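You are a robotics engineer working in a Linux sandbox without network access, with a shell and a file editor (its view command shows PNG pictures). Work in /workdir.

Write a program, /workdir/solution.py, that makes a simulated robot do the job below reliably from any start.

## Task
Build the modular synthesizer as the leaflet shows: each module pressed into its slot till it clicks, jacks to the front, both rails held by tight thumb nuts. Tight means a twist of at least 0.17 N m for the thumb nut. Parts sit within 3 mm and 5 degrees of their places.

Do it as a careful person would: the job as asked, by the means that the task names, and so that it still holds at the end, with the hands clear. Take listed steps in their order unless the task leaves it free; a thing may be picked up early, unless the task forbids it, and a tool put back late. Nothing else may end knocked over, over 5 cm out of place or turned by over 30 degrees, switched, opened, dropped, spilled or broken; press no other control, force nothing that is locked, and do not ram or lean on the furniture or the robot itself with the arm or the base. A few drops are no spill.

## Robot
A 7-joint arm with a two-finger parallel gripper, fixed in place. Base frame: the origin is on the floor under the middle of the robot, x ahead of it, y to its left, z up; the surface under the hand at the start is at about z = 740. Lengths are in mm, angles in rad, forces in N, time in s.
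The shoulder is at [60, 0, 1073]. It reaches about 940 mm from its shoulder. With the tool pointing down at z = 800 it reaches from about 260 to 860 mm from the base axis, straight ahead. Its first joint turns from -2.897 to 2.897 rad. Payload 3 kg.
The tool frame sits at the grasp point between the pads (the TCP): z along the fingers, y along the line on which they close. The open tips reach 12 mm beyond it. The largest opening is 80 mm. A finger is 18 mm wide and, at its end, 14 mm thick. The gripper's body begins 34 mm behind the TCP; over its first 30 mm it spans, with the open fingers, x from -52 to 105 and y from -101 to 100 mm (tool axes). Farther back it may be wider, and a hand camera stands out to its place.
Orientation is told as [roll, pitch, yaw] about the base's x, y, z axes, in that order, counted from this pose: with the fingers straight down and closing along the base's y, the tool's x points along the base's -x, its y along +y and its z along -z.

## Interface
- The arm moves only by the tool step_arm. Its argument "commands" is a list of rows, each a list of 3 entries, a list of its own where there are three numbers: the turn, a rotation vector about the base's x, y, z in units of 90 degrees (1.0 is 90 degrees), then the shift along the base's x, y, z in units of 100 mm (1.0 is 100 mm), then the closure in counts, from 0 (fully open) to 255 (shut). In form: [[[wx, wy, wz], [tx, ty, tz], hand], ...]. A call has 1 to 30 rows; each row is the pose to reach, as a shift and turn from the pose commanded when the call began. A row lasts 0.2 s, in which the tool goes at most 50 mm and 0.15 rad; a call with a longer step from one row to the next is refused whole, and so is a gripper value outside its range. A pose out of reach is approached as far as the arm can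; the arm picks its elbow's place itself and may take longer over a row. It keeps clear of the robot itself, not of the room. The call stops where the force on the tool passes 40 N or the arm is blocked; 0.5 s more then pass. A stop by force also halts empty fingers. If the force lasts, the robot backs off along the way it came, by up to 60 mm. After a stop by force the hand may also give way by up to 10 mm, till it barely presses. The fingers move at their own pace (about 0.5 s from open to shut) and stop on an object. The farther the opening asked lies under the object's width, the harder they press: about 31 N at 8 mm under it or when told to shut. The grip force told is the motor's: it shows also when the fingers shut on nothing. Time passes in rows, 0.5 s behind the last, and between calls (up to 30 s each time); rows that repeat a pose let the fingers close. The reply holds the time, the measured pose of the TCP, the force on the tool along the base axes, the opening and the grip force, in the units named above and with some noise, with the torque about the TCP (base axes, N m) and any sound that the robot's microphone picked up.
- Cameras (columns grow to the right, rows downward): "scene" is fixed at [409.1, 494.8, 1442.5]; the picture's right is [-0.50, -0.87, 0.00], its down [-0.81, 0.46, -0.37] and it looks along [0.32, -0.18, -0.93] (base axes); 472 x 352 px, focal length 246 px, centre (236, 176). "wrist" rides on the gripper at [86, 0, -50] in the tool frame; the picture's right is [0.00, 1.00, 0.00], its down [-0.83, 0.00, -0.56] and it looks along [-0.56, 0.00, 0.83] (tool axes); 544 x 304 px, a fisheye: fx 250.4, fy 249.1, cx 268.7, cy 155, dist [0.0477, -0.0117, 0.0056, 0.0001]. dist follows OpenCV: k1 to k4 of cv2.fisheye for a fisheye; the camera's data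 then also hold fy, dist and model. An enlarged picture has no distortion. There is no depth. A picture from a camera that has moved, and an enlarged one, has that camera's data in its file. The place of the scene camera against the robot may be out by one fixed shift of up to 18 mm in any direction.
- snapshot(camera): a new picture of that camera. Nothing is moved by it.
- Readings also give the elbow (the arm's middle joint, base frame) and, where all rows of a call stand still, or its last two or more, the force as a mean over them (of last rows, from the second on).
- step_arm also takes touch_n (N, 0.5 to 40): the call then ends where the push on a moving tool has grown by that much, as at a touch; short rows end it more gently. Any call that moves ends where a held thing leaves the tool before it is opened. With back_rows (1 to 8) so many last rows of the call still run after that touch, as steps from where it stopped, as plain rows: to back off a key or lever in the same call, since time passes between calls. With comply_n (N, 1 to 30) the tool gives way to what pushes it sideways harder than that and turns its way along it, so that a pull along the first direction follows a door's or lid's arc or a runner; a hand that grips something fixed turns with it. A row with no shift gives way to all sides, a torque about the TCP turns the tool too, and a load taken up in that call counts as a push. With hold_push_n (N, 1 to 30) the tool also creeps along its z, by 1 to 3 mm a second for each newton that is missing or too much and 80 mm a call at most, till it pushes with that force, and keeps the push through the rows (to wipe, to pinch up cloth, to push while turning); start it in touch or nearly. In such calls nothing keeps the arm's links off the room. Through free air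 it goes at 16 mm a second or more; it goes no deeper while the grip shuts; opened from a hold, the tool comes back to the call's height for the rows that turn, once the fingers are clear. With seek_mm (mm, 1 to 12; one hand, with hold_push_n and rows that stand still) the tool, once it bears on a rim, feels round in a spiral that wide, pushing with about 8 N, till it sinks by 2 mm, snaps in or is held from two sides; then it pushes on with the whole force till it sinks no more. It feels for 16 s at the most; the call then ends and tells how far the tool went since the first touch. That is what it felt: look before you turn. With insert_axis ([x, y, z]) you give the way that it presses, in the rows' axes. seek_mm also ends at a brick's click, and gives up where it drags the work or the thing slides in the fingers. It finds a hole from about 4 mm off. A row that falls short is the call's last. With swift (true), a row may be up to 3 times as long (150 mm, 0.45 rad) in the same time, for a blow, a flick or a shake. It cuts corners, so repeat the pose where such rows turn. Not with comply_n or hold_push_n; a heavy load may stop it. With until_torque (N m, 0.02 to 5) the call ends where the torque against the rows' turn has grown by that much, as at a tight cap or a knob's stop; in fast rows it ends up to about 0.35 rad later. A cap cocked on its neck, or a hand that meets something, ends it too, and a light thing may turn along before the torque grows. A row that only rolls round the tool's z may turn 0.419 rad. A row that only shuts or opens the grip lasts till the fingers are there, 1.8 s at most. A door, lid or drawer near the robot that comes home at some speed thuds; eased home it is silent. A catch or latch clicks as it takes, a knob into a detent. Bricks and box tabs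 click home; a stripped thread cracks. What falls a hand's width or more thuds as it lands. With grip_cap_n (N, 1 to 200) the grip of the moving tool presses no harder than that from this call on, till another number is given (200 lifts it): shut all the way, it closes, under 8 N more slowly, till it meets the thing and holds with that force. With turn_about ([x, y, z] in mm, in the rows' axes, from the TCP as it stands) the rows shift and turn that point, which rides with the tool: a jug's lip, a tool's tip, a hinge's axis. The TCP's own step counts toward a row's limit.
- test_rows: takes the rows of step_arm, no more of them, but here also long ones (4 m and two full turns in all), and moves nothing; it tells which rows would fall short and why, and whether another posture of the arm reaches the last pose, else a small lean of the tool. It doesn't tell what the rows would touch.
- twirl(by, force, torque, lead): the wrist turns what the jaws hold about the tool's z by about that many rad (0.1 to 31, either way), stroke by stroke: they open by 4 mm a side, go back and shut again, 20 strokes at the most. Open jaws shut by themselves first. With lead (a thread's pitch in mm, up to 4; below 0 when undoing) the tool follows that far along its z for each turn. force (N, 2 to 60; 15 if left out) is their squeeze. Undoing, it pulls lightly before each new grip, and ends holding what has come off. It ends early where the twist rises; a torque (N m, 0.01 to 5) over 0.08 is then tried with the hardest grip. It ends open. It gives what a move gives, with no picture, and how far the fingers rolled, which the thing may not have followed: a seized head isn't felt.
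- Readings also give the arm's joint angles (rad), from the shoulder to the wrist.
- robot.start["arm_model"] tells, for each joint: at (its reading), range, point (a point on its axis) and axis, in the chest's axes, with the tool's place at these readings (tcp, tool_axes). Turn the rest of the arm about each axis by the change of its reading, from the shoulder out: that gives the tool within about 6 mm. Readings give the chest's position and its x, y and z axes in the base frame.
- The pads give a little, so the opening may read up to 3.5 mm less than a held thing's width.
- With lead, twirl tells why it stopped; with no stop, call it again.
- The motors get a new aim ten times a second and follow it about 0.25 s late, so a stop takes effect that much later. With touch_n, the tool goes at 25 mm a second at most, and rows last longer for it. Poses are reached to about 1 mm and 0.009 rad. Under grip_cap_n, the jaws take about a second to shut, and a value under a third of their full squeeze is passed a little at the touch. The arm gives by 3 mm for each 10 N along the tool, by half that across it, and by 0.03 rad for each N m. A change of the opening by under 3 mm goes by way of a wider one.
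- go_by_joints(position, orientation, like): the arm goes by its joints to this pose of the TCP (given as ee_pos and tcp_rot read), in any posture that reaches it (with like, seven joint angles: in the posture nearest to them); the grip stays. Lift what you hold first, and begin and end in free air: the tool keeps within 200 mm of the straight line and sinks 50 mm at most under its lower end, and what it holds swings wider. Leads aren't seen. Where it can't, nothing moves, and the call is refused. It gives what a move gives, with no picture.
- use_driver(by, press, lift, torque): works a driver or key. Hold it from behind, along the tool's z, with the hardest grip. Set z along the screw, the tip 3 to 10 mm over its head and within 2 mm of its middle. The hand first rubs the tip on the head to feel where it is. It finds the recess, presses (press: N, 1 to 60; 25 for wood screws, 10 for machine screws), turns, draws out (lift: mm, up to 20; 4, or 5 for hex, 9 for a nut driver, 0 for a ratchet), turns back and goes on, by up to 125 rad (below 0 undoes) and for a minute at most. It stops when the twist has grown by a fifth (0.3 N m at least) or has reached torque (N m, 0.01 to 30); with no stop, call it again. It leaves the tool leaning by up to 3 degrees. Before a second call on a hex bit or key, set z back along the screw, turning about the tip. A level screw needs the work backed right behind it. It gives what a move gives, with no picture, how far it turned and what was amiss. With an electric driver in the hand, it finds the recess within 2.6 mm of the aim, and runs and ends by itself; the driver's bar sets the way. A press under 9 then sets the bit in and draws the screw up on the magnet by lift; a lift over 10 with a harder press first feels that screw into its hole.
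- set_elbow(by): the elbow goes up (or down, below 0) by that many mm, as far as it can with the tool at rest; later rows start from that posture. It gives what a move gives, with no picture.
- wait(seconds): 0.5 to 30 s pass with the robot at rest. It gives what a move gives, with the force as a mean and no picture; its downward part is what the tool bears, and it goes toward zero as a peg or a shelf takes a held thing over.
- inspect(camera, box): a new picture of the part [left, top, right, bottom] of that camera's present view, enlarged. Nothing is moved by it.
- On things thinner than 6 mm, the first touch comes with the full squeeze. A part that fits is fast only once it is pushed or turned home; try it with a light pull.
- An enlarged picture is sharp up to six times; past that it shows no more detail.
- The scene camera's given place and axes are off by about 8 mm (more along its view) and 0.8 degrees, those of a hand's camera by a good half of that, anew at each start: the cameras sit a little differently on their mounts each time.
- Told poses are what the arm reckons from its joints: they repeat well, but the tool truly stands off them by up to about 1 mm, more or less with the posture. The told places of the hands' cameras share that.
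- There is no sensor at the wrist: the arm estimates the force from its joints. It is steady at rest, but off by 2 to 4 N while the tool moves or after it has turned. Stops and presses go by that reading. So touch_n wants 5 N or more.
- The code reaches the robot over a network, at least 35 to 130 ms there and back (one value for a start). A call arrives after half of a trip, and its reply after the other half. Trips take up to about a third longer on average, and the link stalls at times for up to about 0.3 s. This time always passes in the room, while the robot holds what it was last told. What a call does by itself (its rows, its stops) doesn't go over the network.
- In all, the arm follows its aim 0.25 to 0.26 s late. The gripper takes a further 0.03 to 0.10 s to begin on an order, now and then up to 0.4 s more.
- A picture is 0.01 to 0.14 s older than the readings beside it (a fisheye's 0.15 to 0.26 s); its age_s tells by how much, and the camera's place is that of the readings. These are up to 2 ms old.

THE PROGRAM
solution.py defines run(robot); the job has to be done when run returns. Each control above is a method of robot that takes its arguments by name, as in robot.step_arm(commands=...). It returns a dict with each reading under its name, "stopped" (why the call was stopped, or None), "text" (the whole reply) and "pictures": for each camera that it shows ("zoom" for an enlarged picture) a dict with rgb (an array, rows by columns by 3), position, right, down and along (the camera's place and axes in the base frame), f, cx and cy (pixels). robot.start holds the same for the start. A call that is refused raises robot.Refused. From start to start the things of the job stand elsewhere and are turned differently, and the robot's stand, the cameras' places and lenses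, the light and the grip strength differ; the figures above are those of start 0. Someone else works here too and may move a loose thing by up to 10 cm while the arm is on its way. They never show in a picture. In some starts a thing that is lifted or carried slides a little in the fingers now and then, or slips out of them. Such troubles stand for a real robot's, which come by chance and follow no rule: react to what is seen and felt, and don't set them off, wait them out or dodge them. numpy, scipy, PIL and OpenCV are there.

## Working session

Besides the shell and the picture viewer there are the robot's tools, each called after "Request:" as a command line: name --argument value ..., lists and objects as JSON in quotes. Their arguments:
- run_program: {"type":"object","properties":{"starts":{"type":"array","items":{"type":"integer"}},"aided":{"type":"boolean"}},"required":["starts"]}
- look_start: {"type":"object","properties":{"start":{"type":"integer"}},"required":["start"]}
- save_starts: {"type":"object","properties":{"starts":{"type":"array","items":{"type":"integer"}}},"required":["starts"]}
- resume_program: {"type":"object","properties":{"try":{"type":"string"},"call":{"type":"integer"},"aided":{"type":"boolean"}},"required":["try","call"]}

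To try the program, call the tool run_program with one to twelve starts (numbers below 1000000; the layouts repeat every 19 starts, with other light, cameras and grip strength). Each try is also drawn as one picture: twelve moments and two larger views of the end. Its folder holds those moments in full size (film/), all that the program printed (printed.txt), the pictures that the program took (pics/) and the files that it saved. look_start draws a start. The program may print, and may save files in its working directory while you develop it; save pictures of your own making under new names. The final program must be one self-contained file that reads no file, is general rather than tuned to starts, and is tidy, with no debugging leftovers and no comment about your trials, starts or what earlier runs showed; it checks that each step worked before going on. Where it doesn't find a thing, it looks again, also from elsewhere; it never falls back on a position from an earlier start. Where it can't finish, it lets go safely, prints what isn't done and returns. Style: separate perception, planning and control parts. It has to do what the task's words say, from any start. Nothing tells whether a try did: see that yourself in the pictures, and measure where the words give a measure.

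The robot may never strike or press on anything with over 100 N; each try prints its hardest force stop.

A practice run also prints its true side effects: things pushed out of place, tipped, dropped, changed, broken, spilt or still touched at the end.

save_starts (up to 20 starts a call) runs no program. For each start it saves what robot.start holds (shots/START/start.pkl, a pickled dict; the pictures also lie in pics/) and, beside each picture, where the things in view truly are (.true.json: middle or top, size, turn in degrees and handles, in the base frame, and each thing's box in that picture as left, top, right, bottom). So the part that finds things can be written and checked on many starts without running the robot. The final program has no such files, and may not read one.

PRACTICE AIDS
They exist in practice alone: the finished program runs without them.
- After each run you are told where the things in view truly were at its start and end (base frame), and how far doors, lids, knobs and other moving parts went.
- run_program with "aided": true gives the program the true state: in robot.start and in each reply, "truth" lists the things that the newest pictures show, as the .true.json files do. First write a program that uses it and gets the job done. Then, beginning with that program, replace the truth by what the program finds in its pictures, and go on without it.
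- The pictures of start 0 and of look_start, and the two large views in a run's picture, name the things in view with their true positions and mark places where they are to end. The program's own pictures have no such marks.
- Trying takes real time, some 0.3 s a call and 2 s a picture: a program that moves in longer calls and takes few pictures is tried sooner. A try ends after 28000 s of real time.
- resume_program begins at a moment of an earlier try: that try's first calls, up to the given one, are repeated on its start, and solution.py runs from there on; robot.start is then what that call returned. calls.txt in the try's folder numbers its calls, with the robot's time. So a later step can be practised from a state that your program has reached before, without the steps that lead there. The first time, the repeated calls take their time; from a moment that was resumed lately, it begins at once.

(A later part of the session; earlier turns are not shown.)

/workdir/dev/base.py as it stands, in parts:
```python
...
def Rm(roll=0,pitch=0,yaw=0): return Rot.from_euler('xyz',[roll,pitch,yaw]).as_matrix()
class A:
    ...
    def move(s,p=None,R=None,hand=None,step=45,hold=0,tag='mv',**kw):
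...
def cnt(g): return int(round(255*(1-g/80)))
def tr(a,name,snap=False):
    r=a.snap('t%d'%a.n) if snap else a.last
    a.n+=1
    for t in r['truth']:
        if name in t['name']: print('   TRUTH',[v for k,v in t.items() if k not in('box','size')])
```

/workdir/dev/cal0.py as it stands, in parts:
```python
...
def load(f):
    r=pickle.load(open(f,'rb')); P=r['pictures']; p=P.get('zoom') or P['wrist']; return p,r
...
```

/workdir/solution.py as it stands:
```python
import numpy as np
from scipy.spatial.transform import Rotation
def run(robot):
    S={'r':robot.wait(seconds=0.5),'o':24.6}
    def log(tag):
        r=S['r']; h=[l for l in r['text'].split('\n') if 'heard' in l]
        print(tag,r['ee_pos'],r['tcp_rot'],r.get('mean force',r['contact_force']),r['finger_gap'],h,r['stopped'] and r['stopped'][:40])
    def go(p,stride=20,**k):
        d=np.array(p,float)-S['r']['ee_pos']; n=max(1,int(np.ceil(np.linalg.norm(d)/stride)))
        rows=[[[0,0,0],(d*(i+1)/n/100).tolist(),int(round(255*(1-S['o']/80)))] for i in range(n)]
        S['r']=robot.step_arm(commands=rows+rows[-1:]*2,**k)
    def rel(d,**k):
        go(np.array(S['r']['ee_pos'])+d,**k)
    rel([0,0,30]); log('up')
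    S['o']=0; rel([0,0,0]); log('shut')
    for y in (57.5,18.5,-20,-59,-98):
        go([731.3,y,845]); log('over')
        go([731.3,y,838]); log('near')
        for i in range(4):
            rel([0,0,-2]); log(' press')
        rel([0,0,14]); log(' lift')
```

```bash
cd /workdir && awk '$1>=412' runs/016_start24/log.txt | sed 's/stops so far.*N stopped/STOP/; s/stops so far.*//' | grep -v unreachable | cut -c1-150 | head -120
```

```text
412 t527 sits rail [-0.93 -0.02  0.26  0.24 -1.01 -0.01] [-0.93 -0.02  0.26] 0.6 | err [ 0.4  -0.27 -0.99] yaw -90.0 tilt 0
412 t527 case [-1.11  0.31  0.22  0.    0.    0.13] 0.7
412 t527 ===== front rail
413 t529    . [722.6, -90.0, 1021.3] [0.003, 0.1, -0.002] F [-3.2, -2.86, -0.66] Tz -0.19 g 80.0 0.0 
415 t531    . [707.9, 175.6, 982.6] [-0.005, 0.4, -0.005] F [-4.1, -1.8, 1.3] Tz -0.32 g 80.0 0.0 
421 t536    . [676.7, -354.7, 987.3] [0.002, 0.251, 0.003] F [-3.3, -2.2, 0.2] Tz -0.14 g 80.0 0.1 
424 t539    . [708.5, -88.3, 982.9] [0.002, 0.396, 0.002] F [-2.9, -1.3, 1.4] Tz -0.26 g 80.0 0.2 
425 t539 found rail [795.11 -87.24 765.22] 0.0 0.57 False
427 t543    . [598.0, 174.8, 984.2] [-0.002, 0.405, -0.002] F [-3.8, -1.8, 0.1] Tz -0.3 g 80.0 0.0 
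430 t548    . [599.1, -354.0, 983.5] [0.004, 0.398, 0.002] F [-3.3, -1.6, 0.9] Tz -0.17 g 80.0 0.0 
433 t552    . [599.0, -90.4, 983.4] [0.0, 0.396, 0.0] F [-3.5, 0.1, 1.7] Tz -0.2 g 80.0 0.1 
436 t554    . [428.2, -89.2, 962.1] [-0.005, 0.405, -0.002] F [-1.5, -1.5, 0.8] Tz -0.17 g 80.0 0.0 
439 t558    . [428.2, 170.3, 964.5] [0.0, 0.398, 0.0] F [-3.6, -0.6, 1.3] Tz -0.1 g 80.0 0.1 
442 t562    . [428.3, -349.6, 962.6] [0.0, 0.4, 0.001] F [-2.8, 0.8, 2.0] Tz -0.26 g 80.0 0.0 
445 t567    . [598.0, 380.6, 963.7] [0.0, 0.4, 0.001] F [-3.7, -1.4, 0.4] Tz -0.48 g 80.0 0.1 
451 t575    . [568.2, -558.5, 966.8] [0.003, 0.253, 0.0] F [-3.4, -0.9, 0.7] Tz -0.09 g 80.0 0.0 
460 t582    . [734.1, 381.0, 964.7] [-0.007, 0.096, -0.005] F [-3.5, -2.3, 0.7] Tz -0.24 g 80.0 0.1 
461 t583    . [734.3, 380.0, 965.7] [0.009, 0.099, 0.007] F [-3.9, -1.8, -0.4] Tz -0.1 g 80.0 0.0 
482 t588    . [785.5, 210.2, 964.4] [0.0, 0.103, 0.001] F [-3.6, -1.2, 1.0] Tz -0.22 g 80.0 0.1 
494 t593    . [742.2, -388.5, 955.8] [0.002, -0.096, -0.001] F [-3.3, -3.2, -0.3] Tz -0.12 g 80.0 0.0 
503 t598    . [785.2, -89.0, 964.9] [-0.007, 0.1, -0.007] F [-4.3, -2.2, 0.9] Tz -0.25 g 80.0 0.1 
506 t601    . [708.6, 175.4, 983.6] [0.002, 0.394, 0.002] F [-3.2, -1.4, 0.4] Tz -0.28 g 80.0 0.1 
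509 t604    . [661.5, 163.3, 986.2] [0.0, 0.15, 0.902] F [-1.8, -0.3, -0.1] Tz -0.14 g 80.0 0.1 
512 t607    . [613.7, 175.7, 978.4] [0.003, -0.047, 0.001] F [-1.3, -2.7, -0.1] Tz -0.28 g 80.0 0.0 
515 t610    . [660.3, 188.0, 986.4] [-0.007, 0.147, -0.897] F [-6.0, -2.7, 0.5] Tz -0.2 g 80.0 0.1 
521 t620    . [676.7, -355.1, 985.7] [0.008, 0.253, -0.005] F [-4.3, -1.3, 1.3] Tz -0.23 g 80.0 0.2 
524 t623    . [662.2, -365.8, 987.1] [-0.007, 0.152, 0.899] F [-1.9, -1.5, -1.0] Tz -0.2 g 80.0 0.0 
527 t626    . [613.7, -354.4, 978.7] [0.002, -0.054, 0.002] F [-2.1, -2.5, 0.1] Tz -0.28 g 80.0 0.1 
530 t629    . [661.3, -341.2, 985.6] [0.004, 0.15, -0.903] F [-5.9, -3.9, 0.0] Tz -0.28 g 80.0 0.1 
531 t629 found rail [ 640.61 -462.42  746.48] 0.16 0.8 False
531 t629 found rail [ 800.91 -496.69  736.24] 0.98 0.58 False
531 t629 found rail [608.44 -80.12 805.94] 1.54 0.54 False
533 t640    . [708.6, -90.8, 984.1] [-0.007, 0.401, 0.001] F [-3.4, -0.7, 1.3] Tz -0.22 g 80.0 0.1 
536 t643    . [661.6, -101.2, 985.3] [0.002, 0.152, 0.901] F [-2.0, -0.3, -2.3] Tz -0.05 g 80.0 0.1 
539 t646    . [613.5, -89.7, 979.1] [0.004, -0.051, -0.004] F [-3.2, -2.2, -0.6] Tz -0.15 g 80.0 0.1 
542 t649    . [660.4, -76.6, 986.2] [-0.004, 0.152, -0.897] F [-5.8, -3.4, 1.2] Tz -0.39 g 80.0 0.1 
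543 t649 found rail [748.81 -89.35 808.39] 0.1 0.68 True
545 t661    . [763.1, -90.7, 1030.4] [0.004, 0.298, -0.007] F [-4.2, -0.6, 0.4] Tz -0.1 g 80.0 0.2 
548 t664    . [712.7, -126.3, 1025.8] [-0.004, -0.002, 0.796] F [-0.9, -0.5, 0.2] Tz -0.16 g 80.0 0.1 
551 t668    . [712.7, -52.5, 1024.7] [0.003, 0.0, -0.808] F [-5.3, -4.9, 0.5] Tz -0.17 g 80.0 0.1 
560 t672    . [777.0, -89.8, 952.2] [0.0, 0.3, 0.003] F [-2.8, -0.8, 3.0] Tz -0.16 g 80.0 0.0 
563 t676    . [750.8, -75.3, 954.8] [0.002, 0.199, 1.501] F [-0.6, 0.3, -0.4] Tz -0.13 g 80.0 0.1 
566 t681    . [751.7, -99.5, 954.3] [0.047, 0.151, -0.967] F [-5.1, -4.6, 0.6] Tz -0.14 g 80.0 0.0 
567 t683    . [752.2, -102.5, 954.2] [-0.007, 0.199, -1.295] F [-5.0, -4.4, 0.9] Tz -0.29 g 80.0 0.1 
568 t683 confirm rail [748.19 -89.21 810.11] [-0.62  0.14  1.72  0.02 -2.03  0.1 ] 0.72 | err [ 1.19 -0.21 -0.89] yaw -90.0 tilt 0
568 t683 case [ 0.67 -0.07  0.3   0.    0.   -0.08] 0.63
569 t683 take rail [749.42 -89.2  820.48   1.57  -0.     0.16] 30.0 0.39
570 t686    . [752.1, -102.5, 954.0] [-0.007, 0.199, -1.293] F [-5.11, -4.42, 0.55] Tz -0.28 g 30.4 0.1 
571 t691    . [754.4, -90.3, 858.8] [0.157, 0.026, 1.328] F [-1.7, 0.3, -0.8] Tz -0.14 g 30.4 0.1 
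572 t692    . [753.5, -89.7, 849.9] [0.16, -0.002, 1.566] F [0.1, 0.0, -0.1] Tz -0.04 g 30.4 0.0 
573 t695    . [749.9, -89.1, 821.5] [0.162, -0.002, 1.566] F [-1.0, 1.3, 3.4] Tz -0.11 g 30.6 0.3 
574 t696    . [749.7, -89.1, 821.6] [0.161, 0.005, 1.564] F [1.8, 1.0, 4.4] Tz -0.12 g 30.1 0.0 
575 t697    . [749.7, -89.1, 821.5] [0.161, 0.005, 1.564] F [1.5, 1.1, 5.9] Tz -0.19 g 30.1 0.1 
576 t698    . [749.9, -89.0, 821.4] [0.164, -0.004, 1.571] F [-0.1, 1.2, 7.9] Tz -0.03 g 30.4 0.1 
577 t699    . [749.6, -88.9, 821.6] [0.155, 0.002, 1.571] F [1.9, 0.7, 9.2] Tz 0.0 g 30.1 0.0 
578 t700    . [748.5, -89.2, 821.4] [0.15, 0.0, 1.571] F [-2.21, 0.91, 9.53] Tz -0.01 g 15.6 34.2 
579 t703    . [615.3, -89.0, 846.3] [0.009, 0.002, 1.562] F [-0.8, 0.6, -1.9] Tz 0.02 g 15.4 33.8 
579 t703 SETBACK the arm fell short of its aim
580 t704    . [615.4, -88.9, 848.1] [0.009, 0.002, 1.562] F [-0.3, 0.1, -1.6] Tz 0.03 g 15.4 34.6 
582 t706    . [546.8, -88.6, 792.3] [0.002, 0.0, 1.571] F [0.5, -0.1, -0.2] Tz -0.09 g 15.4 33.9 
583 t706 held rail [ 0.66  0.   -0.09  0.52  0.    0.1 ] 0.27 | err [ 1.44  0.1  -0.43] yaw -90.0 tilt 5
584 t708    . [546.8, -88.4, 778.1] [0.0, 0.007, 1.571] F [-0.2, -0.1, -0.4] Tz -0.17 g 15.4 33.9 
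585 t710    . [546.8, -88.4, 778.1] [0.0, 0.007, 1.571] F [-0.24, 0.08, -0.1] Tz -0.16 g 23.2 0.1 
586 t711    . [546.2, -88.0, 813.2] [-0.004, 0.007, 1.571] F [-1.8, 0.4, -1.8] Tz -0.03 g 23.2 0.1 
587 t713    . [546.1, -88.2, 903.1] [-0.002, 0.007, 1.571] F [-1.3, -0.4, -1.0] Tz -0.16 g 23.2 0.1 
587 t713 ===== front rail
588 t714    . [546.2, -88.2, 903.0] [-0.002, 0.007, 1.571] F [-1.47, -0.37, -1.08] Tz -0.24 g 80.0 0.0 
590 t718    . [606.4, -89.1, 989.3] [-0.005, 0.306, -0.003] F [-3.7, -2.2, 0.4] Tz -0.21 g 80.0 0.0 
591 t718 confirm rail [547.64 -88.9  766.21] [ 0.74 -0.09  0.55 -0.   -0.    0.02] 0.89 | err [0.64 0.1  0.21] yaw -90.0 tilt 0
591 t718 case [ 0.38 -0.57  0.16  0.    0.    0.05] 0.68
592 t718 take rail [547.64 -88.9  776.71   1.57  -0.     0.  ] 30.0 0.0
593 t721    . [606.5, -89.1, 989.3] [-0.005, 0.304, -0.001] F [-3.61, -2.09, 0.02] Tz -0.15 g 30.4 0.0 
594 t725    . [547.1, -88.8, 805.8] [0.005, -0.002, 1.571] F [0.0, 0.7, 1.1] Tz 0.01 g 30.4 0.0 
595 t727    . [547.5, -88.7, 776.8] [-0.004, -0.004, 1.569] F [0.7, -1.0, -0.9] Tz -0.07 g 30.4 0.2 
596 t728    . [548.0, -88.7, 777.0] [0.004, 0.007, 1.569] F [-0.3, -0.8, -2.2] Tz -0.05 g 30.4 0.1 
597 t729    . [547.9, -88.8, 777.0] [-0.003, -0.004, 1.569] F [-0.4, -0.3, -1.6] Tz -0.05 g 30.4 0.1 
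598 t730    . [547.1, -89.3, 775.9] [-0.003, -0.004, 1.569] F [-0.2, -0.1, -0.8] Tz -0.04 g 30.4 0.0 
599 t731    . [548.1, -89.2, 777.0] [0.004, 0.007, 1.578] F [-0.9, -0.6, -1.5] Tz 0.08 g 30.4 0.0 
600 t732    . [548.0, -89.2, 777.0] [0.004, 0.005, 1.578] F [-0.87, -0.54, -1.32] Tz 0.04 g 15.2 34.1 
601 t735    . [616.2, -89.4, 850.7] [-0.002, 0.004, 1.569] F [-1.6, -1.2, -2.2] Tz -0.09 g 15.2 33.8 
602 t735 held rail [ 0.78 -0.    0.69 -0.11  0.   -0.34] 0.25 | err [ 1.   -0.15  0.6 ] yaw -90.0 tilt 0
602 t735 case [-0.42  0.    0.01 -0.    0.   -0.  ] 0.77
603 t736    . [614.8, -90.6, 843.6] [0.0, -0.006, 1.578] F [0.0, -0.4, -1.6] Tz 0.02 g 15.2 33.9 
604 t737    . [615.8, -89.3, 843.2] [0.0, -0.006, 1.578] F [-0.5, -0.9, -2.0] Tz 0.05 g 15.2 33.8 
605 t738    . [614.5, -89.4, 844.0] [-0.002, 0.004, 1.578] F [-0.4, -0.8, -3.3] Tz 0.01 g 15.2 33.9 
606 t739    . [614.9, -90.6, 843.8] [0.0, -0.005, 1.578] F [-1.2, 0.0, -2.8] Tz 0.1 g 15.2 33.7 
607 t740    . [615.8, -89.4, 843.4] [0.0, -0.005, 1.578] F [-1.5, -1.1, -3.0] Tz 0.02 g 15.2 33.9 
608 t741    . [614.9, -90.0, 844.0] [-0.002, 0.004, 1.569] F [-0.8, -0.2, -3.4] Tz 0.03 g 15.2 33.9 
609 t742    . [615.0, -89.8, 843.7] [0.0, -0.006, 1.578] F [-0.4, -0.8, -3.5] Tz 0.08 g 15.2 33.8 
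610 t743    . [615.0, -89.8, 843.7] [0.0, -0.006, 1.578] F [-0.5, -0.6, -3.6] Tz 0.1 g 15.2 33.8 
611 t745    . [614.9, -89.8, 822.3] [0.009, 0.005, 1.576] F [-0.3, -0.2, 0.9] Tz -0.18 g 15.2 33.2 
612 t746    . [614.9, -89.8, 822.4] [0.007, 0.005, 1.576] F [-0.46, 0.02, 1.26] Tz -0.11 g 20.0 0.1 
613 t748    . [615.4, -89.5, 857.5] [0.007, 0.005, 1.576] F [0.0, 0.6, 0.4] Tz -0.2 g 20.0 0.1 
615 t751    . [589.7, -90.0, 1022.7] [-0.005, 0.1, 0.0] F [-2.8, -2.4, 1.6] Tz -0.08 g 20.0 0.1 
616 t751 sits rail [-0.56 -0.28 -0.11  0.26 -0.76  0.15] [-0.56 -0.28 -0.11] 0.63 | err [ 0.3  -0.77 -0.68] yaw -90.0 tilt 0
616 t751 case [ 0.22  0.39 -0.12  0.    0.   -0.05] 0.66
616 t751 ===== back left nut
617 t753    . [589.7, -90.1, 1022.4] [-0.005, 0.1, 0.0] F [-3.0, -2.47, 1.7] Tz -0.1 g 80.0 0.1 
619 t756    . [757.8, 110.0, 873.9] [0.003, 0.098, 0.0] F [-3.6, -1.1, 1.7] Tz -0.11 g 80.0 0.1 
620 t756 confirm nut [745.96 109.44 760.8 ] [-0.05 -0.41  0.61 -0.   -0.    0.01] 0.7 | err [ 0.96 -0.56  0.8 ] yaw -90.0 tilt 0
621 t756 take nut [745.96 109.44 768.6   -1.31  -0.    -0.  ] 38.4 0.04
622 t757    . [757.8, 109.7, 874.1] [0.003, 0.098, 0.0] F [-3.37, -0.88, 1.6] Tz -0.1 g 38.2 0.0 
623 t761    . [746.0, 108.8, 798.3] [0.0, 0.006, -1.309] F [-4.8, -5.8, 3.2] Tz -0.12 g 38.2 0.0 
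624 t763    . [745.9, 109.7, 768.4] [-0.002, -0.004, -1.307] F [-0.3, 0.2, 2.0] Tz 0.03 g 38.2 0.0 
625 t764    . [745.9, 109.6, 768.3] [-0.002, -0.004, -1.307] F [0.11, 0.25, 1.56] Tz 0.03 g 23.7 34.2 
626 t767    . [748.0, 39.1, 849.7] [-0.002, -0.004, -1.307] F [0.1, 1.8, -0.2] Tz 0.08 g 23.7 34.0 
627 t767 held nut [-0.01  0.83  0.62 -0.81 -0.52  0.01] 0.86 | err [-0.   -0.27  0.72] yaw -90.0 tilt 1
627 t767 case [-0.4  -0.88 -0.01  0.   -0.   -0.02] 0.79
628 t768    . [748.2, 37.4, 843.1] [0.0, 0.017, -1.316] F [0.8, 0.6, -0.3] Tz -0.12 g 23.7 34.2 
629 t769    . [748.3, 37.3, 843.0] [-0.009, 0.02, -1.307] F [0.9, 1.0, -0.6] Tz -0.05 g 23.7 34.1 
630 t770    . [747.3, 36.9, 843.3] [-0.009, 0.02, -1.307] F [1.6, 0.3, -1.1] Tz -0.13 g 23.7 34.1 
631 t771    . [748.3, 37.3, 843.0] [-0.004, 0.009, -1.314] F [0.9, 1.2, -0.3] Tz 0.02 g 23.7 33.5 
632 t772    . [747.6, 37.0, 842.8] [-0.002, 0.019, -1.314] F [1.5, 1.4, -0.2] Tz -0.13 g 23.7 33.8 
633 t773    . [748.1, 37.1, 842.8] [-0.004, 0.018, -1.305] F [0.8, 1.5, -0.2] Tz 0.02 g 23.7 34.3 
634 t774    . [748.1, 37.3, 842.9] [-0.004, 0.009, -1.314] F [-0.1, 0.7, -0.3] Tz -0.01 g 23.7 33.9 
635 t775    . [748.1, 37.2, 844.0] [-0.002, 0.019, -1.314] F [0.5, 0.8, -0.8] Tz 0.03 g 23.7 34.2 
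636 t777    . [747.6, 38.1, 835.0] [-0.004, 0.018, -1.305] F [1.6, 0.4, 2.0] Tz -0.08 g 23.7 34.1 STOP in row 3: the force on the tool changed by as m
637 t778    . [747.5, 37.4, 834.8] [-0.004, 0.018, -1.305] F [1.11, 0.25, 1.27] Tz -0.07 g 31.5 0.0 
638 t780    . [747.7, 37.0, 860.3] [-0.004, 0.018, -1.305] F [-0.7, 0.9, -0.9] Tz -0.18 g 31.5 0.1 
639 t780 sits nut [-0.54  2.21  1.89 -0.71 -0.4   0.  ] [-0.59  2.29  1.89] 0.77 | err [0.23 1.25 1.9 ] yaw -90.0 tilt 0
```

```bash
cd /workdir && python3 - <<'EOF'
import json,glob,pickle,numpy as np
for s in range(19):
    T={}
    for f in glob.glob(f'shots/{s}/pics/*.true.json'):
        d=json.load(open(f))
        d=d if isinstance(d,list) else d.get('things',d)
        for t in d: T[(t['name'],tuple(t.get('centre',t.get('middle',[0]))))]=t
    c=[k[1] for k in T if 'case' in k[0]]
    print(s,c,[ (k[0][:3],int(k[1][0]-c[0][0]),int(k[1][1]-c[0][1])) for k in T if c and ('nut' in k[0] or 'rail' in k[0] or 'leaf' in k[0])])
r=pickle.load(open('shots/0/start.pkl','rb')); print(r['arm_model']); print(r['text'][-600:])
EOF
```

```text
0 [] []
1 [] []
2 [(732.0, 160.0, 790.0)] [('cla', -126, 0), ('cla', -174, 0), ('thu', 46, 268), ('thu', 63, 200), ('thu', 63, -200), ('thu', 63, -270)]
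3 [(632.0, 260.0, 790.0)] [('cla', -126, 0), ('cla', -174, 0), ('thu', 58, 278), ('thu', 63, 200), ('thu', 63, -200), ('thu', 53, -253)]
4 [(682.0, 160.0, 790.0)] [('cla', -126, 0), ('cla', -174, 0), ('thu', 63, 270), ('thu', 63, 200), ('thu', 63, -200), ('thu', 63, -270)]
5 [] []
6 [(632.0, 210.0, 790.0)] [('cla', -126, 0), ('cla', -174, 0), ('thu', 63, 270), ('thu', 63, 200), ('thu', 63, -200), ('thu', 56, -289)]
7 [(682.0, 160.0, 790.0)] [('cla', -126, 0), ('cla', -174, 0), ('thu', 47, 277), ('thu', 63, 200), ('thu', 67, -220), ('thu', 63, -270)]
8 [] []
9 [] []
10 [(682.0, 160.0, 790.0)] [('cla', -126, 0), ('cla', -174, 0), ('thu', 63, 270), ('thu', 63, 200), ('thu', 63, -200), ('thu', 80, -256)]
11 [] []
12 [(632.0, 210.0, 790.0)] [('cla', -126, 0), ('cla', -174, 0), ('thu', 63, 270), ('thu', 71, 216), ('thu', 79, -208), ('thu', 63, -270)]
13 [(632.0, 160.0, 790.0)] [('cla', -126, 0), ('cla', -174, 0), ('thu', 72, 278), ('thu', 74, 196), ('thu', 63, -200), ('thu', 63, -270)]
14 [(632.0, 260.0, 790.0)] [('cla', -126, 0), ('cla', -174, 0), ('thu', 75, 264), ('thu', 63, 200), ('thu', 63, -200), ('thu', 63, -270)]
15 [] []
16 [(732.0, 110.0, 790.0)] [('cla', -126, 0), ('cla', -174, 0), ('thu', 79, 256), ('thu', 63, -200), ('thu', 63, -270)]
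17 [(632.0, 210.0, 790.0)] [('cla', -126, 0), ('cla', -174, 0), ('thu', 63, 270), ('thu', 63, 200), ('thu', 69, -183), ('thu', 80, -261)]
18 [] []
{'at': [1.12033, -0.2344, -0.11484, 2.31692, -0.02985, 1.05732, 1.02259], 'range': [[-2.86234, 2.86234], [-1.72788, 1.72788], [-2.86234, 2.86234], [0.10472, 3.03687], [-2.86234, 2.86234], [-0.57596, 3.12414], [-3.64774, 2.07694]], 'point': [[60.0, 0.0, 0.0], [60.0, 0.0, 0.0], [28.0, -66.1, 307.4], [71.3, 1.6, 326.4], [268.6, 320.5, 209.8], [268.6, 320.5, 209.8], [314.4, 395.7, 102.8]], 'axis': [[0.0, 0.0, 1.0], [-0.9002, 0.4355, 0.0], [-0.1012, -0.2091, 0.9726], [-0.8457, 0.5329, 0.0266], [0.4534, 0.744, -0.4908], [-0.8537, 0.5207, 0.0007], [-0.0003, 0.0008, -1.0]], 'slides': [False, False, False, False, False, False, False], 'tcp': [314.3, 395.8, 2.8], 'tool_axes': [[-1.0, -0.0006, 0.0003], [-0.0006, 1.0, 0.0008], [-0.0003, 0.0008, -1.0]]}
time_s: 0.0
ee_pos: [314.4, 395.8, 1075.9]
tcp_rot: [0.0, 0.0, 0.0]
contact_force: [0.0, 0.0, 0.0]
ft_torque: [0.0, 0.0, 0.0]
finger_gap: 80.0
grasp_force: 0.0
joint angles: [1.121, -0.234, -0.115, 2.318, -0.03, 1.058, 1.023]
elbow: [71.0, 2.1, 1399.0]
chest position: [-0.1, 0.0, 1073.1]
chest axes: [[1.0, 0.0, 0.0], [0.0, 1.0, 0.0], [0.0, 0.0, 1.0]]
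```

```bash
cd /workdir && cat dev/base.py > solution.py && cat >> solution.py <<'EOF'
def run(robot):
    a=A(robot)
    def lg(tag,r=None):
        r=r or a.last
        print(tag,r['time_s'],r['ee_pos'],r['tcp_rot'],r['contact_force'],r['joint angles'],r['stopped'])
    a.log=lg
    a.move([700,200,980],Rm(),hand=cnt(32))
    for p in ([798,89,870],[798,288,870]):
        a.move(p,Rm(yaw=1.0))
        for y in (2.2,1.2,0.2,-0.3,-0.8,-1.2,-1.5,-1.2,-0.8,-0.3,0.2,1.2):
            a.move(p,Rm(yaw=y))
EOF
```

```text
(no output)
```

Request:
run_program --starts '[40]' --aided true

```text
start 40: the program ran to its end; ended at 48 s after 27 calls; force stops 0; side effects: none; picture: runs/018_start40/film.png
truly, at the start (base frame, mm): clamp rail middle [606.0, 160.0, 766.0], turned -90.0 degrees; clamp rail middle [558.0, 160.0, 766.0], turned -90.0 degrees; oscillator module middle [680.0, -105.0, 786.0], turned -90.0 degrees; noise module middle [680.0, 490.0, 786.0], turned -90.0 degrees; filter module middle [680.0, 425.0, 786.0], turned -90.0 degrees; envelope module middle [686.0, 342.0, 786.0], turned -98.0 degrees; delay module middle [680.0, -170.0, 786.0], turned -90.0 degrees; output module middle [680.0, -40.0, 786.0], turned -90.0 degrees; thumb nut middle [778.0, 428.0, 760.0], turned 71.0 degrees; thumb nut middle [795.0, -40.0, 760.0], turned -90.0 degrees; thumb nut middle [795.0, -110.0, 760.0], turned -90.0 degrees
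truly, at the end (base frame, mm): clamp rail middle [606.0, 160.0, 766.0], turned -90.0 degrees; clamp rail middle [558.0, 160.0, 766.0], turned -90.0 degrees; oscillator module middle [680.0, -105.0, 786.0], turned -90.0 degrees; noise module middle [680.0, 490.0, 786.0], turned -90.0 degrees; filter module middle [680.0, 425.0, 786.0], turned -90.0 degrees; envelope module middle [686.0, 342.0, 786.0], turned -98.0 degrees; delay module middle [680.0, -170.0, 786.0], turned -90.0 degrees; output module middle [680.0, -40.0, 786.0], turned -90.0 degrees; thumb nut middle [778.0, 428.0, 760.0], turned 71.0 degrees; thumb nut middle [795.0, 360.0, 760.0], turned -90.0 degrees; thumb nut middle [795.0, -40.0, 760.0], turned -90.0 degrees; thumb nut middle [795.0, -110.0, 760.0], turned -90.0 degrees; module case middle [732.0, 160.0, 790.0], turned -90.0 degrees; synthesizer leaflet middle [958.0, 170.0, 873.0], turned -93.0 degrees; grey kit board middle [680.0, 160.0, 753.0], turned -90.0 degrees; yellow t-shirt middle [650.0, 694.0, 775.0], its own corners (two of the hem, then the upper outer ends) [[645.0, 613.0, 742.0], [627.0, 689.0, 741.0], [748.0, 710.0, 741.0], [577.0, 633.0, 743.0]], the middle of its top edge [702.0, 786.0, 742.0], 17% lying open
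7.9, 89.6, 870.0] [-0.002, -0.002, -1.204] [-0.4, -1.0, -0.2] [0.346, 0.871, -0.316, 1.312, 0.284, 1.004, 1.187] None
mv 19.3 [798.3, 88.6, 870.4] [-0.002, 0.0, -1.503] [-0.4, 0.1, 0.3] [0.377, 0.88, -0.365, 1.307, 0.33, 1.016, 1.463] None
mv 20.5 [798.4, 88.6, 870.3] [-0.002, -0.002, -1.201] [-0.5, 0.3, 0.7] [0.34, 0.869, -0.311, 1.311, 0.279, 1.005, 1.185] None
mv 21.7 [798.5, 88.6, 870.5] [-0.002, -0.002, -0.801] [-0.6, 0.1, 0.1] [0.293, 0.859, -0.241, 1.314, 0.213, 0.995, 0.817] None
mv 23.2 [798.3, 88.6, 870.0] [-0.005, -0.002, -0.3] [1.1, -0.4, 0.1] [0.23, 0.848, -0.152, 1.318, 0.129, 0.986, 0.358] None
mv 24.8 [798.7, 88.8, 870.1] [0.0, 0.004, 0.199] [0.2, -0.6, -0.7] [0.162, 0.845, -0.059, 1.312, 0.052, 0.988, -0.105] None
mv 26.9 [798.0, 88.4, 870.6] [-0.002, 0.0, 1.201] [0.7, -0.1, -1.1] [0.058, 0.84, 0.087, 1.323, -0.079, 0.979, -1.042] None
mv 28.7 [798.0, 288.9, 869.8] [0.0, 0.002, 0.998] [-0.4, -1.4, 0.4] [0.333, 1.089, 0.079, 0.873, -0.077, 1.182, -0.599] None
mv 31.1 [798.8, 287.6, 870.1] [0.001, 0.002, 2.203] [1.1, -1.0, -0.7] [0.25, 1.107, 0.251, 0.86, -0.243, 1.199, -1.749] None
mv 33.3 [798.4, 288.1, 870.2] [-0.003, 0.0, 1.197] [0.3, -0.8, -0.9] [0.318, 1.086, 0.112, 0.881, -0.108, 1.176, -0.787] None
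mv 35.5 [798.8, 287.8, 870.4] [0.002, -0.002, 0.195] [1.0, -1.2, 0.8] [0.386, 1.084, -0.028, 0.88, 0.03, 1.176, 0.166] None
mv 36.9 [798.3, 288.2, 869.5] [-0.003, 0.0, -0.305] [0.5, -0.4, -0.2] [0.422, 1.094, -0.101, 0.866, 0.093, 1.189, 0.646] None
mv 38.2 [798.3, 288.0, 869.6] [-0.004, 0.002, -0.805] [0.4, -0.7, -0.7] [0.454, 1.1, -0.168, 0.86, 0.161, 1.196, 1.122] None
mv 39.4 [798.3, 288.2, 869.9] [-0.003, 0.004, -1.203] [-0.5, 0.0, -0.2] [0.48, 1.105, -0.22, 0.86, 0.213, 1.199, 1.503] None
mv 40.6 [797.7, 288.0, 870.1] [-0.004, 0.003, -1.503] [-0.1, -0.8, -0.1] [0.499, 1.103, -0.258, 0.869, 0.251, 1.197, 1.789] None
mv 41.8 [798.8, 288.1, 870.0] [-0.003, 0.004, -1.2] [-0.7, 0.1, -0.5] [0.476, 1.105, -0.215, 0.859, 0.209, 1.197, 1.501] None
mv 43.0 [798.6, 288.0, 870.2] [-0.002, 0.002, -0.798] [-0.6, -0.1, 0.7] [0.449, 1.096, -0.157, 0.864, 0.152, 1.192, 1.117] None
mv 44.4 [797.9, 288.2, 869.8] [-0.002, 0.002, -0.298] [0.9, 0.2, 0.4] [0.415, 1.089, -0.086, 0.871, 0.08, 1.185, 0.644] None
mv 45.7 [798.2, 288.0, 869.9] [-0.003, 0.001, 0.201] [0.5, -0.1, 0.0] [0.379, 1.089, -0.012, 0.869, 0.009, 1.185, 0.171] None
mv 48.0 [798.2, 287.5, 870.5] [-0.001, 0.0, 1.202] [1.2, 0.3, -0.2] [0.304, 1.086, 0.134, 0.881, -0.129, 1.178, -0.785] None
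```

```bash
cd /workdir && cat runs/018_start40/printed.txt
```

```text
mv 3.7 [700.6, 199.0, 980.1] [0.002, -0.002, 0.0] [0.6, 0.6, 0.6] [0.349, 0.456, -0.058, 1.676, 0.031, 1.011, 0.281] None
mv 6.7 [797.9, 89.7, 870.3] [-0.004, 0.002, 1.002] [1.6, -1.1, -0.9] [0.065, 0.841, 0.079, 1.323, -0.073, 0.979, -0.843] None
mv 9.8 [798.6, 88.5, 870.3] [0.0, 0.003, 2.199] [2.1, -0.1, -0.5] [-0.087, 0.864, 0.29, 1.316, -0.265, 0.997, -1.948] None
mv 12.0 [798.5, 89.0, 869.8] [0.002, -0.004, 1.201] [1.7, -1.7, -0.8] [0.054, 0.845, 0.091, 1.318, -0.075, 0.983, -1.044] None
mv 14.2 [798.7, 88.9, 870.5] [0.0, -0.004, 0.196] [0.9, -0.2, 0.3] [0.18, 0.841, -0.082, 1.321, 0.073, 0.977, -0.113] None
mv 15.5 [797.9, 88.8, 869.3] [0.002, -0.002, -0.302] [0.1, -0.2, 0.7] [0.239, 0.848, -0.166, 1.321, 0.15, 0.983, 0.347] None
mv 16.9 [798.7, 88.5, 870.1] [0.0, -0.002, -0.801] [0.9, 0.4, 0.6] [0.298, 0.86, -0.251, 1.314, 0.223, 0.995, 0.812] None
mv 18.1 [797.9, 89.6, 870.0] [-0.002, -0.002, -1.204] [-0.4, -1.0, -0.2] [0.346, 0.871, -0.316, 1.312, 0.284, 1.004, 1.187] None
mv 19.3 [798.3, 88.6, 870.4] [-0.002, 0.0, -1.503] [-0.4, 0.1, 0.3] [0.377, 0.88, -0.365, 1.307, 0.33, 1.016, 1.463] None
mv 20.5 [798.4, 88.6, 870.3] [-0.002, -0.002, -1.201] [-0.5, 0.3, 0.7] [0.34, 0.869, -0.311, 1.311, 0.279, 1.005, 1.185] None
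mv 21.7 [798.5, 88.6, 870.5] [-0.002, -0.002, -0.801] [-0.6, 0.1, 0.1] [0.293, 0.859, -0.241, 1.314, 0.213, 0.995, 0.817] None
mv 23.2 [798.3, 88.6, 870.0] [-0.005, -0.002, -0.3] [1.1, -0.4, 0.1] [0.23, 0.848, -0.152, 1.318, 0.129, 0.986, 0.358] None
mv 24.8 [798.7, 88.8, 870.1] [0.0, 0.004, 0.199] [0.2, -0.6, -0.7] [0.162, 0.845, -0.059, 1.312, 0.052, 0.988, -0.105] None
mv 26.9 [798.0, 88.4, 870.6] [-0.002, 0.0, 1.201] [0.7, -0.1, -1.1] [0.058, 0.84, 0.087, 1.323, -0.079, 0.979, -1.042] None
mv 28.7 [798.0, 288.9, 869.8] [0.0, 0.002, 0.998] [-0.4, -1.4, 0.4] [0.333, 1.089, 0.079, 0.873, -0.077, 1.182, -0.599] None
mv 31.1 [798.8, 287.6, 870.1] [0.001, 0.002, 2.203] [1.1, -1.0, -0.7] [0.25, 1.107, 0.251, 0.86, -0.243, 1.199, -1.749] None
mv 33.3 [798.4, 288.1, 870.2] [-0.003, 0.0, 1.197] [0.3, -0.8, -0.9] [0.318, 1.086, 0.112, 0.881, -0.108, 1.176, -0.787] None
mv 35.5 [798.8, 287.8, 870.4] [0.002, -0.002, 0.195] [1.0, -1.2, 0.8] [0.386, 1.084, -0.028, 0.88, 0.03, 1.176, 0.166] None
mv 36.9 [798.3, 288.2, 869.5] [-0.003, 0.0, -0.305] [0.5, -0.4, -0.2] [0.422, 1.094, -0.101, 0.866, 0.093, 1.189, 0.646] None
mv 38.2 [798.3, 288.0, 869.6] [-0.004, 0.002, -0.805] [0.4, -0.7, -0.7] [0.454, 1.1, -0.168, 0.86, 0.161, 1.196, 1.122] None
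mv 39.4 [798.3, 288.2, 869.9] [-0.003, 0.004, -1.203] [-0.5, 0.0, -0.2] [0.48, 1.105, -0.22, 0.86, 0.213, 1.199, 1.503] None
mv 40.6 [797.7, 288.0, 870.1] [-0.004, 0.003, -1.503] [-0.1, -0.8, -0.1] [0.499, 1.103, -0.258, 0.869, 0.251, 1.197, 1.789] None
mv 41.8 [798.8, 288.1, 870.0] [-0.003, 0.004, -1.2] [-0.7, 0.1, -0.5] [0.476, 1.105, -0.215, 0.859, 0.209, 1.197, 1.501] None
mv 43.0 [798.6, 288.0, 870.2] [-0.002, 0.002, -0.798] [-0.6, -0.1, 0.7] [0.449, 1.096, -0.157, 0.864, 0.152, 1.192, 1.117] None
mv 44.4 [797.9, 288.2, 869.8] [-0.002, 0.002, -0.298] [0.9, 0.2, 0.4] [0.415, 1.089, -0.086, 0.871, 0.08, 1.185, 0.644] None
mv 45.7 [798.2, 288.0, 869.9] [-0.003, 0.001, 0.201] [0.5, -0.1, 0.0] [0.379, 1.089, -0.012, 0.869, 0.009, 1.185, 0.171] None
mv 48.0 [798.2, 287.5, 870.5] [-0.001, 0.0, 1.202] [1.2, 0.3, -0.2] [0.304, 1.086, 0.134, 0.881, -0.129, 1.178, -0.785] None
```

```bash
cd /workdir && cat dev/base.py > solution.py && cat >> solution.py <<'EOF'
def run(robot):
    a=A(robot); a.hand=255
    p0=np.array([747.2,-89.1,846.]); R=a.R.copy()
    for off,yaw in (((2.5,0),0),((0,3),0),((1,0),0.012),((-2,-2),-0.01),((0,5),0)):
        p=p0+[*off,0]; Rr=Rm(yaw=yaw)@R
        print('== trial',off,yaw)
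        a.move(p,Rr,hold=1)
        a.move(p-[0,0,20],step=4,touch_n=6,tag='feel')
        for k in range(2):
            if a.last['ee_pos'][2]<829: break
            a.move(hold=2,hold_push_n=6,seek_mm=6,insert_axis=[0,0,-1],tag='seek')
        tr(a,'rail',True)
        a.move(a.p+[0,0,860-a.p[2]],step=4,touch_n=20,tag='up')
EOF
```

```text
(no output)
```

Request:
resume_program --try "016_start24" --call 406 --aided true

```text
start 24: the program ran to its end; ended at 580 s after 26 calls; force stops 2, the hardest at 44 N; side effects: mc rail1 is still touched; picture: runs/019_start24/film.png
truly, at the start (base frame, mm): clamp rail middle [556.0, -90.0, 766.0], turned -90.0 degrees; clamp rail middle [508.0, -90.0, 766.0], turned -90.0 degrees; oscillator module middle [630.0, -355.0, 786.0], turned -90.0 degrees; noise module middle [630.0, 240.0, 786.0], turned -90.0 degrees; filter module middle [630.0, 175.0, 786.0], turned -90.0 degrees; envelope module middle [630.0, 110.0, 786.0], turned -90.0 degrees; delay module middle [630.0, -420.0, 786.0], turned -90.0 degrees; output module middle [630.0, -290.0, 786.0], turned -90.0 degrees; thumb nut middle [745.0, 180.0, 760.0], turned -90.0 degrees; thumb nut middle [745.0, 110.0, 760.0], turned -90.0 degrees; thumb nut middle [748.0, -300.0, 760.0], turned -90.0 degrees; thumb nut middle [745.0, -360.0, 760.0], turned -90.0 degrees; yellow t-shirt middle [600.0, 444.0, 775.0], its own corners (two of the hem, then the upper outer ends) [[595.0, 363.0, 742.0], [577.0, 439.0, 741.0], [698.0, 460.0, 741.0], [527.0, 383.0, 743.0]], the middle of its top edge [652.0, 536.0, 742.0], 17% lying open
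truly, at the end (base frame, mm): clamp rail middle [804.0, -97.0, 744.0], turned -94.0 degrees; clamp rail middle [747.0, -88.0, 848.0], turned -90.0 degrees; oscillator module middle [681.0, 9.0, 794.0], turned -90.0 degrees; noise module middle [681.0, -31.0, 794.0], turned -90.0 degrees; filter module middle [681.0, -70.0, 794.0], turned -90.0 degrees; envelope module middle [681.0, -109.0, 794.0], turned -90.0 degrees; delay module middle [681.0, -148.0, 794.0], turned -90.0 degrees; output module middle [681.0, -187.0, 794.0], turned -90.0 degrees; thumb nut middle [748.0, -300.0, 760.0], turned -90.0 degrees; module case middle [681.0, -89.0, 790.0], turned -90.0 degrees; grey kit board middle [630.0, -90.0, 753.0], turned -90.0 degrees; synthesizer leaflet middle [913.0, -31.0, 873.0], turned -94.0 degrees
6] T [-0.1, -0.3, 0.03] gap 15.4 34.5 stop stopped in row 3: it sank and bears again, or is held from two sides; the commanded pose is now the measured one ['the tool went since the first touch: [-1.1, 2.6, -9.6]', 'stops so far: 2, the hardest at 44 N', 'stopped in row 3: it sank and bears again, or is held from two sides; the commanded pose is now the measured one']
seek 563.7 [748.1, -88.7, 822.3] [0.007, 0.213, 1.571] F [-1.89, -0.6, 3.25] T [-0.1, -0.09, 0.03] gap 15.4 34.0 stop stopped in row 3: it sank and bears again, or is held from two sides; the commanded pose is now the measured one ['the tool went since the first touch: [3.2, -0.4, -10.4]', 'stops so far: 2, the hardest at 44 N', 'stopped in row 3: it sank and bears again, or is held from two sides; the commanded pose is now the measured one']
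   TRUTH ['clamp rail', [804.0, -97.0, 744.0], -94.0, 0, [740.0, 748.0]]
   TRUTH ['clamp rail', [748.0, -89.0, 811.0], -90.0, 0, [807.0, 815.0]]
up 566.4 [748.0, -88.8, 859.8] [0.007, 0.213, 1.571] F [0.4, 0.7, -4.7] T [-0.13, 0.2, 0.15] gap 15.4 34.4 stop None ['stops so far: 2, the hardest at 44 N']
== trial (0, 5) 0
mv 567.5 [747.4, -84.0, 846.4] [0.007, 0.203, 1.571] F [0.7, 0.0, -3.1] T [-0.15, 0.08, -0.24] gap 15.4 33.8 stop None ['stops so far: 2, the hardest at 44 N']
feel 568.7 [747.4, -84.3, 842.4] [0.007, 0.204, 1.571] F [1.1, 0.4, 1.3] T [-0.01, 0.05, 0.1] gap 15.4 34.1 stop stopped in row 3: the force on the tool changed by as much as was asked; the commanded pose now lies on the row's line, as far along as the tool got ['stops so far: 2, the hardest at 44 N', "stopped in row 3: the force on the tool changed by as much as was asked; the commanded pose now lies on the row's line, as far along as the tool got"]
seek 577.1 [747.5, -88.3, 822.5] [0.0, 0.258, 1.56] F [0.1, 0.9, 4.79] T [-0.11, -0.04, 0.31] gap 15.4 34.0 stop stopped in row 3: it sank and bears again, or is held from two sides; the commanded pose is now the measured one ['the tool went since the first touch: [-0.1, -3.9, -19.8]', 'stops so far: 2, the hardest at 44 N', 'stopped in row 3: it sank and bears again, or is held from two sides; the commanded pose is now the measured one']
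   TRUTH ['clamp rail', [804.0, -97.0, 744.0], -94.0, 0, [740.0, 748.0]]
   TRUTH ['clamp rail', [747.0, -89.0, 811.0], -90.0, 0, [807.0, 815.0]]
up 579.9 [747.6, -87.9, 860.0] [0.0, 0.258, 1.56] F [0.7, -0.5, -4.4] T [0.0, 0.09, -0.12] gap 15.4 33.9 stop None ['stops so far: 2, the hardest at 44 N']
```

```bash
cd /workdir && sed "s/'stops so far[^']*'//" runs/019_start24/printed.txt | cut -c1-420
```

```text
== trial (2.5, 0) 0
mv 520.0 [749.6, -88.4, 846.6] [0.003, 0.206, 1.565] F [-1.0, -1.5, -1.6] T [0.1, 0.2, 0.01] gap 15.4 33.9 stop None []
feel 521.3 [749.9, -88.3, 842.7] [0.004, 0.202, 1.566] F [0.2, 0.6, 1.3] T [0.05, -0.1, -0.04] gap 15.4 34.1 stop stopped in row 3: the force on the tool changed by as much as was asked; the commanded pose now lies on the row's line, as far along as the tool got [, "stopped in row 3: the force on the tool changed by as much as was asked; the commanded pose now lies on the row's line, as far along as the tool got"]
seek 526.7 [748.1, -89.0, 822.8] [0.005, 0.239, 1.567] F [-0.53, 1.41, 4.79] T [0.04, -0.29, 0.06] gap 15.4 34.0 stop stopped in row 3: it sank and bears again, or is held from two sides; the commanded pose is now the measured one ['the tool went since the first touch: [-1.9, -0.8, -19.9]', , 'stopped in row 3: it sank and bears again, or is held from two sides; the commanded pose is now the measured one']
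   TRUTH ['clamp rail', [804.0, -97.0, 744.0], -94.0, 0, [740.0, 748.0]]
   TRUTH ['clamp rail', [748.0, -89.0, 811.0], -90.0, 0, [807.0, 815.0]]
up 529.5 [748.1, -89.6, 859.3] [0.005, 0.239, 1.567] F [1.1, 0.2, -4.8] T [-0.02, 0.11, -0.06] gap 15.4 33.9 stop None []
== trial (0, 3) 0
mv 530.5 [747.6, -86.8, 846.0] [0.006, 0.206, 1.567] F [0.0, 0.6, -0.9] T [-0.1, -0.07, 0.03] gap 15.4 34.0 stop None []
feel 531.7 [747.6, -86.0, 842.6] [0.005, 0.211, 1.567] F [-0.5, -0.7, 1.2] T [0.34, 0.04, 0.02] gap 15.4 33.9 stop stopped in row 3: the force on the tool changed by as much as was asked; the commanded pose now lies on the row's line, as far along as the tool got [, "stopped in row 3: the force on the tool changed by as much as was asked; the commanded pose now lies on the row's line, as far along as the tool got"]
seek 537.4 [747.3, -87.7, 822.6] [0.002, 0.257, 1.562] F [1.34, -1.56, 2.57] T [0.24, 0.11, -0.04] gap 15.4 33.9 stop stopped in row 3: it sank and bears again, or is held from two sides; the commanded pose is now the measured one ['the tool went since the first touch: [-0.6, -1.6, -19.8]', , 'stopped in row 3: it sank and bears again, or is held from two sides; the commanded pose is now the measured one']
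   TRUTH ['clamp rail', [804.0, -97.0, 744.0], -94.0, 0, [740.0, 748.0]]
   TRUTH ['clamp rail', [747.0, -88.0, 811.0], -90.0, 0, [807.0, 815.0]]
up 540.2 [747.4, -88.1, 859.6] [0.004, 0.257, 1.562] F [1.1, 1.9, -3.7] T [-0.49, 0.29, 0.01] gap 15.4 33.4 stop None []
== trial (1, 0) 0.012
mv 541.2 [749.3, -89.3, 847.0] [0.004, 0.209, 1.576] F [1.8, 1.0, -0.3] T [-0.43, 0.23, 0.04] gap 15.4 34.4 stop None []
feel 543.0 [748.6, -89.3, 832.6] [0.004, 0.209, 1.576] F [-2.3, -0.4, 1.1] T [0.07, -0.39, 0.02] gap 15.4 33.9 stop stopped in row 5: the force on the tool changed by as much as was asked; the commanded pose now lies on the row's line, as far along as the tool got [, "stopped in row 5: the force on the tool changed by as much as was asked; the commanded pose now lies on the row's line, as far along as the tool got"]
seek 546.6 [748.1, -88.6, 822.0] [-0.002, 0.162, 1.573] F [-2.47, -0.41, 3.26] T [-0.27, -0.29, -0.15] gap 15.4 33.9 stop stopped in row 3: it sank and bears again, or is held from two sides; the commanded pose is now the measured one ['the tool went since the first touch: [-0.3, 0.4, -9.9]', , 'stopped in row 3: it sank and bears again, or is held from two sides; the commanded pose is now the measured one']
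   TRUTH ['clamp rail', [804.0, -97.0, 744.0], -94.0, 0, [740.0, 748.0]]
   TRUTH ['clamp rail', [748.0, -88.0, 811.0], -90.0, 0, [807.0, 815.0]]
up 549.4 [748.1, -88.9, 859.5] [-0.002, 0.162, 1.573] F [-1.1, -1.0, -2.1] T [0.15, 0.15, 0.07] gap 15.4 33.8 stop None []
== trial (-2, -2) -0.01
mv 550.4 [745.9, -91.0, 846.8] [0.002, 0.206, 1.557] F [-0.8, -0.6, 0.8] T [0.2, 0.09, -0.09] gap 15.4 34.1 stop None []
feel 551.6 [746.0, -91.1, 842.3] [0.002, 0.205, 1.557] F [-0.4, -0.3, 1.5] T [0.36, -0.09, 0.05] gap 15.4 34.4 stop stopped in row 3: the force on the tool changed by as much as was asked; the commanded pose now lies on the row's line, as far along as the tool got [, "stopped in row 3: the force on the tool changed by as much as was asked; the commanded pose now lies on the row's line, as far along as the tool got"]
seek 556.9 [744.7, -88.3, 832.8] [0.001, 0.265, 1.543] F [-0.63, -0.07, 3.16] T [-0.1, -0.3, 0.03] gap 15.4 34.5 stop stopped in row 3: it sank and bears again, or is held from two sides; the commanded pose is now the measured one ['the tool went since the first touch: [-1.1, 2.6, -9.6]', , 'stopped in row 3: it sank and bears again, or is held from two sides; the commanded pose is now the measured one']
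seek 563.7 [748.1, -88.7, 822.3] [0.007, 0.213, 1.571] F [-1.89, -0.6, 3.25] T [-0.1, -0.09, 0.03] gap 15.4 34.0 stop stopped in row 3: it sank and bears again, or is held from two sides; the commanded pose is now the measured one ['the tool went since the first touch: [3.2, -0.4, -10.4]', , 'stopped in row 3: it sank and bears again, or is held from two sides; the commanded pose is now the measured one']
   TRUTH ['clamp rail', [804.0, -97.0, 744.0], -94.0, 0, [740.0, 748.0]]
   TRUTH ['clamp rail', [748.0, -89.0, 811.0], -90.0, 0, [807.0, 815.0]]
up 566.4 [748.0, -88.8, 859.8] [0.007, 0.213, 1.571] F [0.4, 0.7, -4.7] T [-0.13, 0.2, 0.15] gap 15.4 34.4 stop None []
== trial (0, 5) 0
mv 567.5 [747.4, -84.0, 846.4] [0.007, 0.203, 1.571] F [0.7, 0.0, -3.1] T [-0.15, 0.08, -0.24] gap 15.4 33.8 stop None []
feel 568.7 [747.4, -84.3, 842.4] [0.007, 0.204, 1.571] F [1.1, 0.4, 1.3] T [-0.01, 0.05, 0.1] gap 15.4 34.1 stop stopped in row 3: the force on the tool changed by as much as was asked; the commanded pose now lies on the row's line, as far along as the tool got [, "stopped in row 3: the force on the tool changed by as much as was asked; the commanded pose now lies on the row's line, as far along as the tool got"]
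seek 577.1 [747.5, -88.3, 822.5] [0.0, 0.258, 1.56] F [0.1, 0.9, 4.79] T [-0.11, -0.04, 0.31] gap 15.4 34.0 stop stopped in row 3: it sank and bears again, or is held from two sides; the commanded pose is now the measured one ['the tool went since the first touch: [-0.1, -3.9, -19.8]', , 'stopped in row 3: it sank and bears again, or is held from two sides; the commanded pose is now the measured one']
   TRUTH ['clamp rail', [804.0, -97.0, 744.0], -94.0, 0, [740.0, 748.0]]
   TRUTH ['clamp rail', [747.0, -89.0, 811.0], -90.0, 0, [807.0, 815.0]]
up 579.9 [747.6, -87.9, 860.0] [0.0, 0.258, 1.56] F [0.7, -0.5, -4.4] T [0.0, 0.09, -0.12] gap 15.4 33.9 stop None []
```

```bash
cd /workdir && sed -i "s/print(tag,r.get('time_s')\(.*\),'stop',r\['stopped'\],extra)/print(tag,r.get('time_s')\1,[e[:110] for e in extra if not e.startswith('stops so')])/" dev/base.py && cat dev/base.py > solution.py && cat >> solution.py <<'EOF'
def run(robot):
    a=A(robot); a.hand=255
    p0=np.array([747.5,38.3,843.]); R=Rm(yaw=-1.31)
    for off in ((3,0),(-2,-2.5)):
        p=p0+[*off,0]
        print('== trial',off)
        a.move(p,R,hold=1)
        a.move(p-[0,0,10],step=4,touch_n=6,tag='feel')
        if a.last['ee_pos'][2]>837: a.move(hold=2,hold_push_n=6,seek_mm=6,insert_axis=[0,0,-1],tag='seek')
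        tr(a,'nut',True)
        a.move(a.p+[0,0,8],step=4,touch_n=7,tag='up')
        if a.last['stopped']: break
EOF
```

```text
(no output)
```

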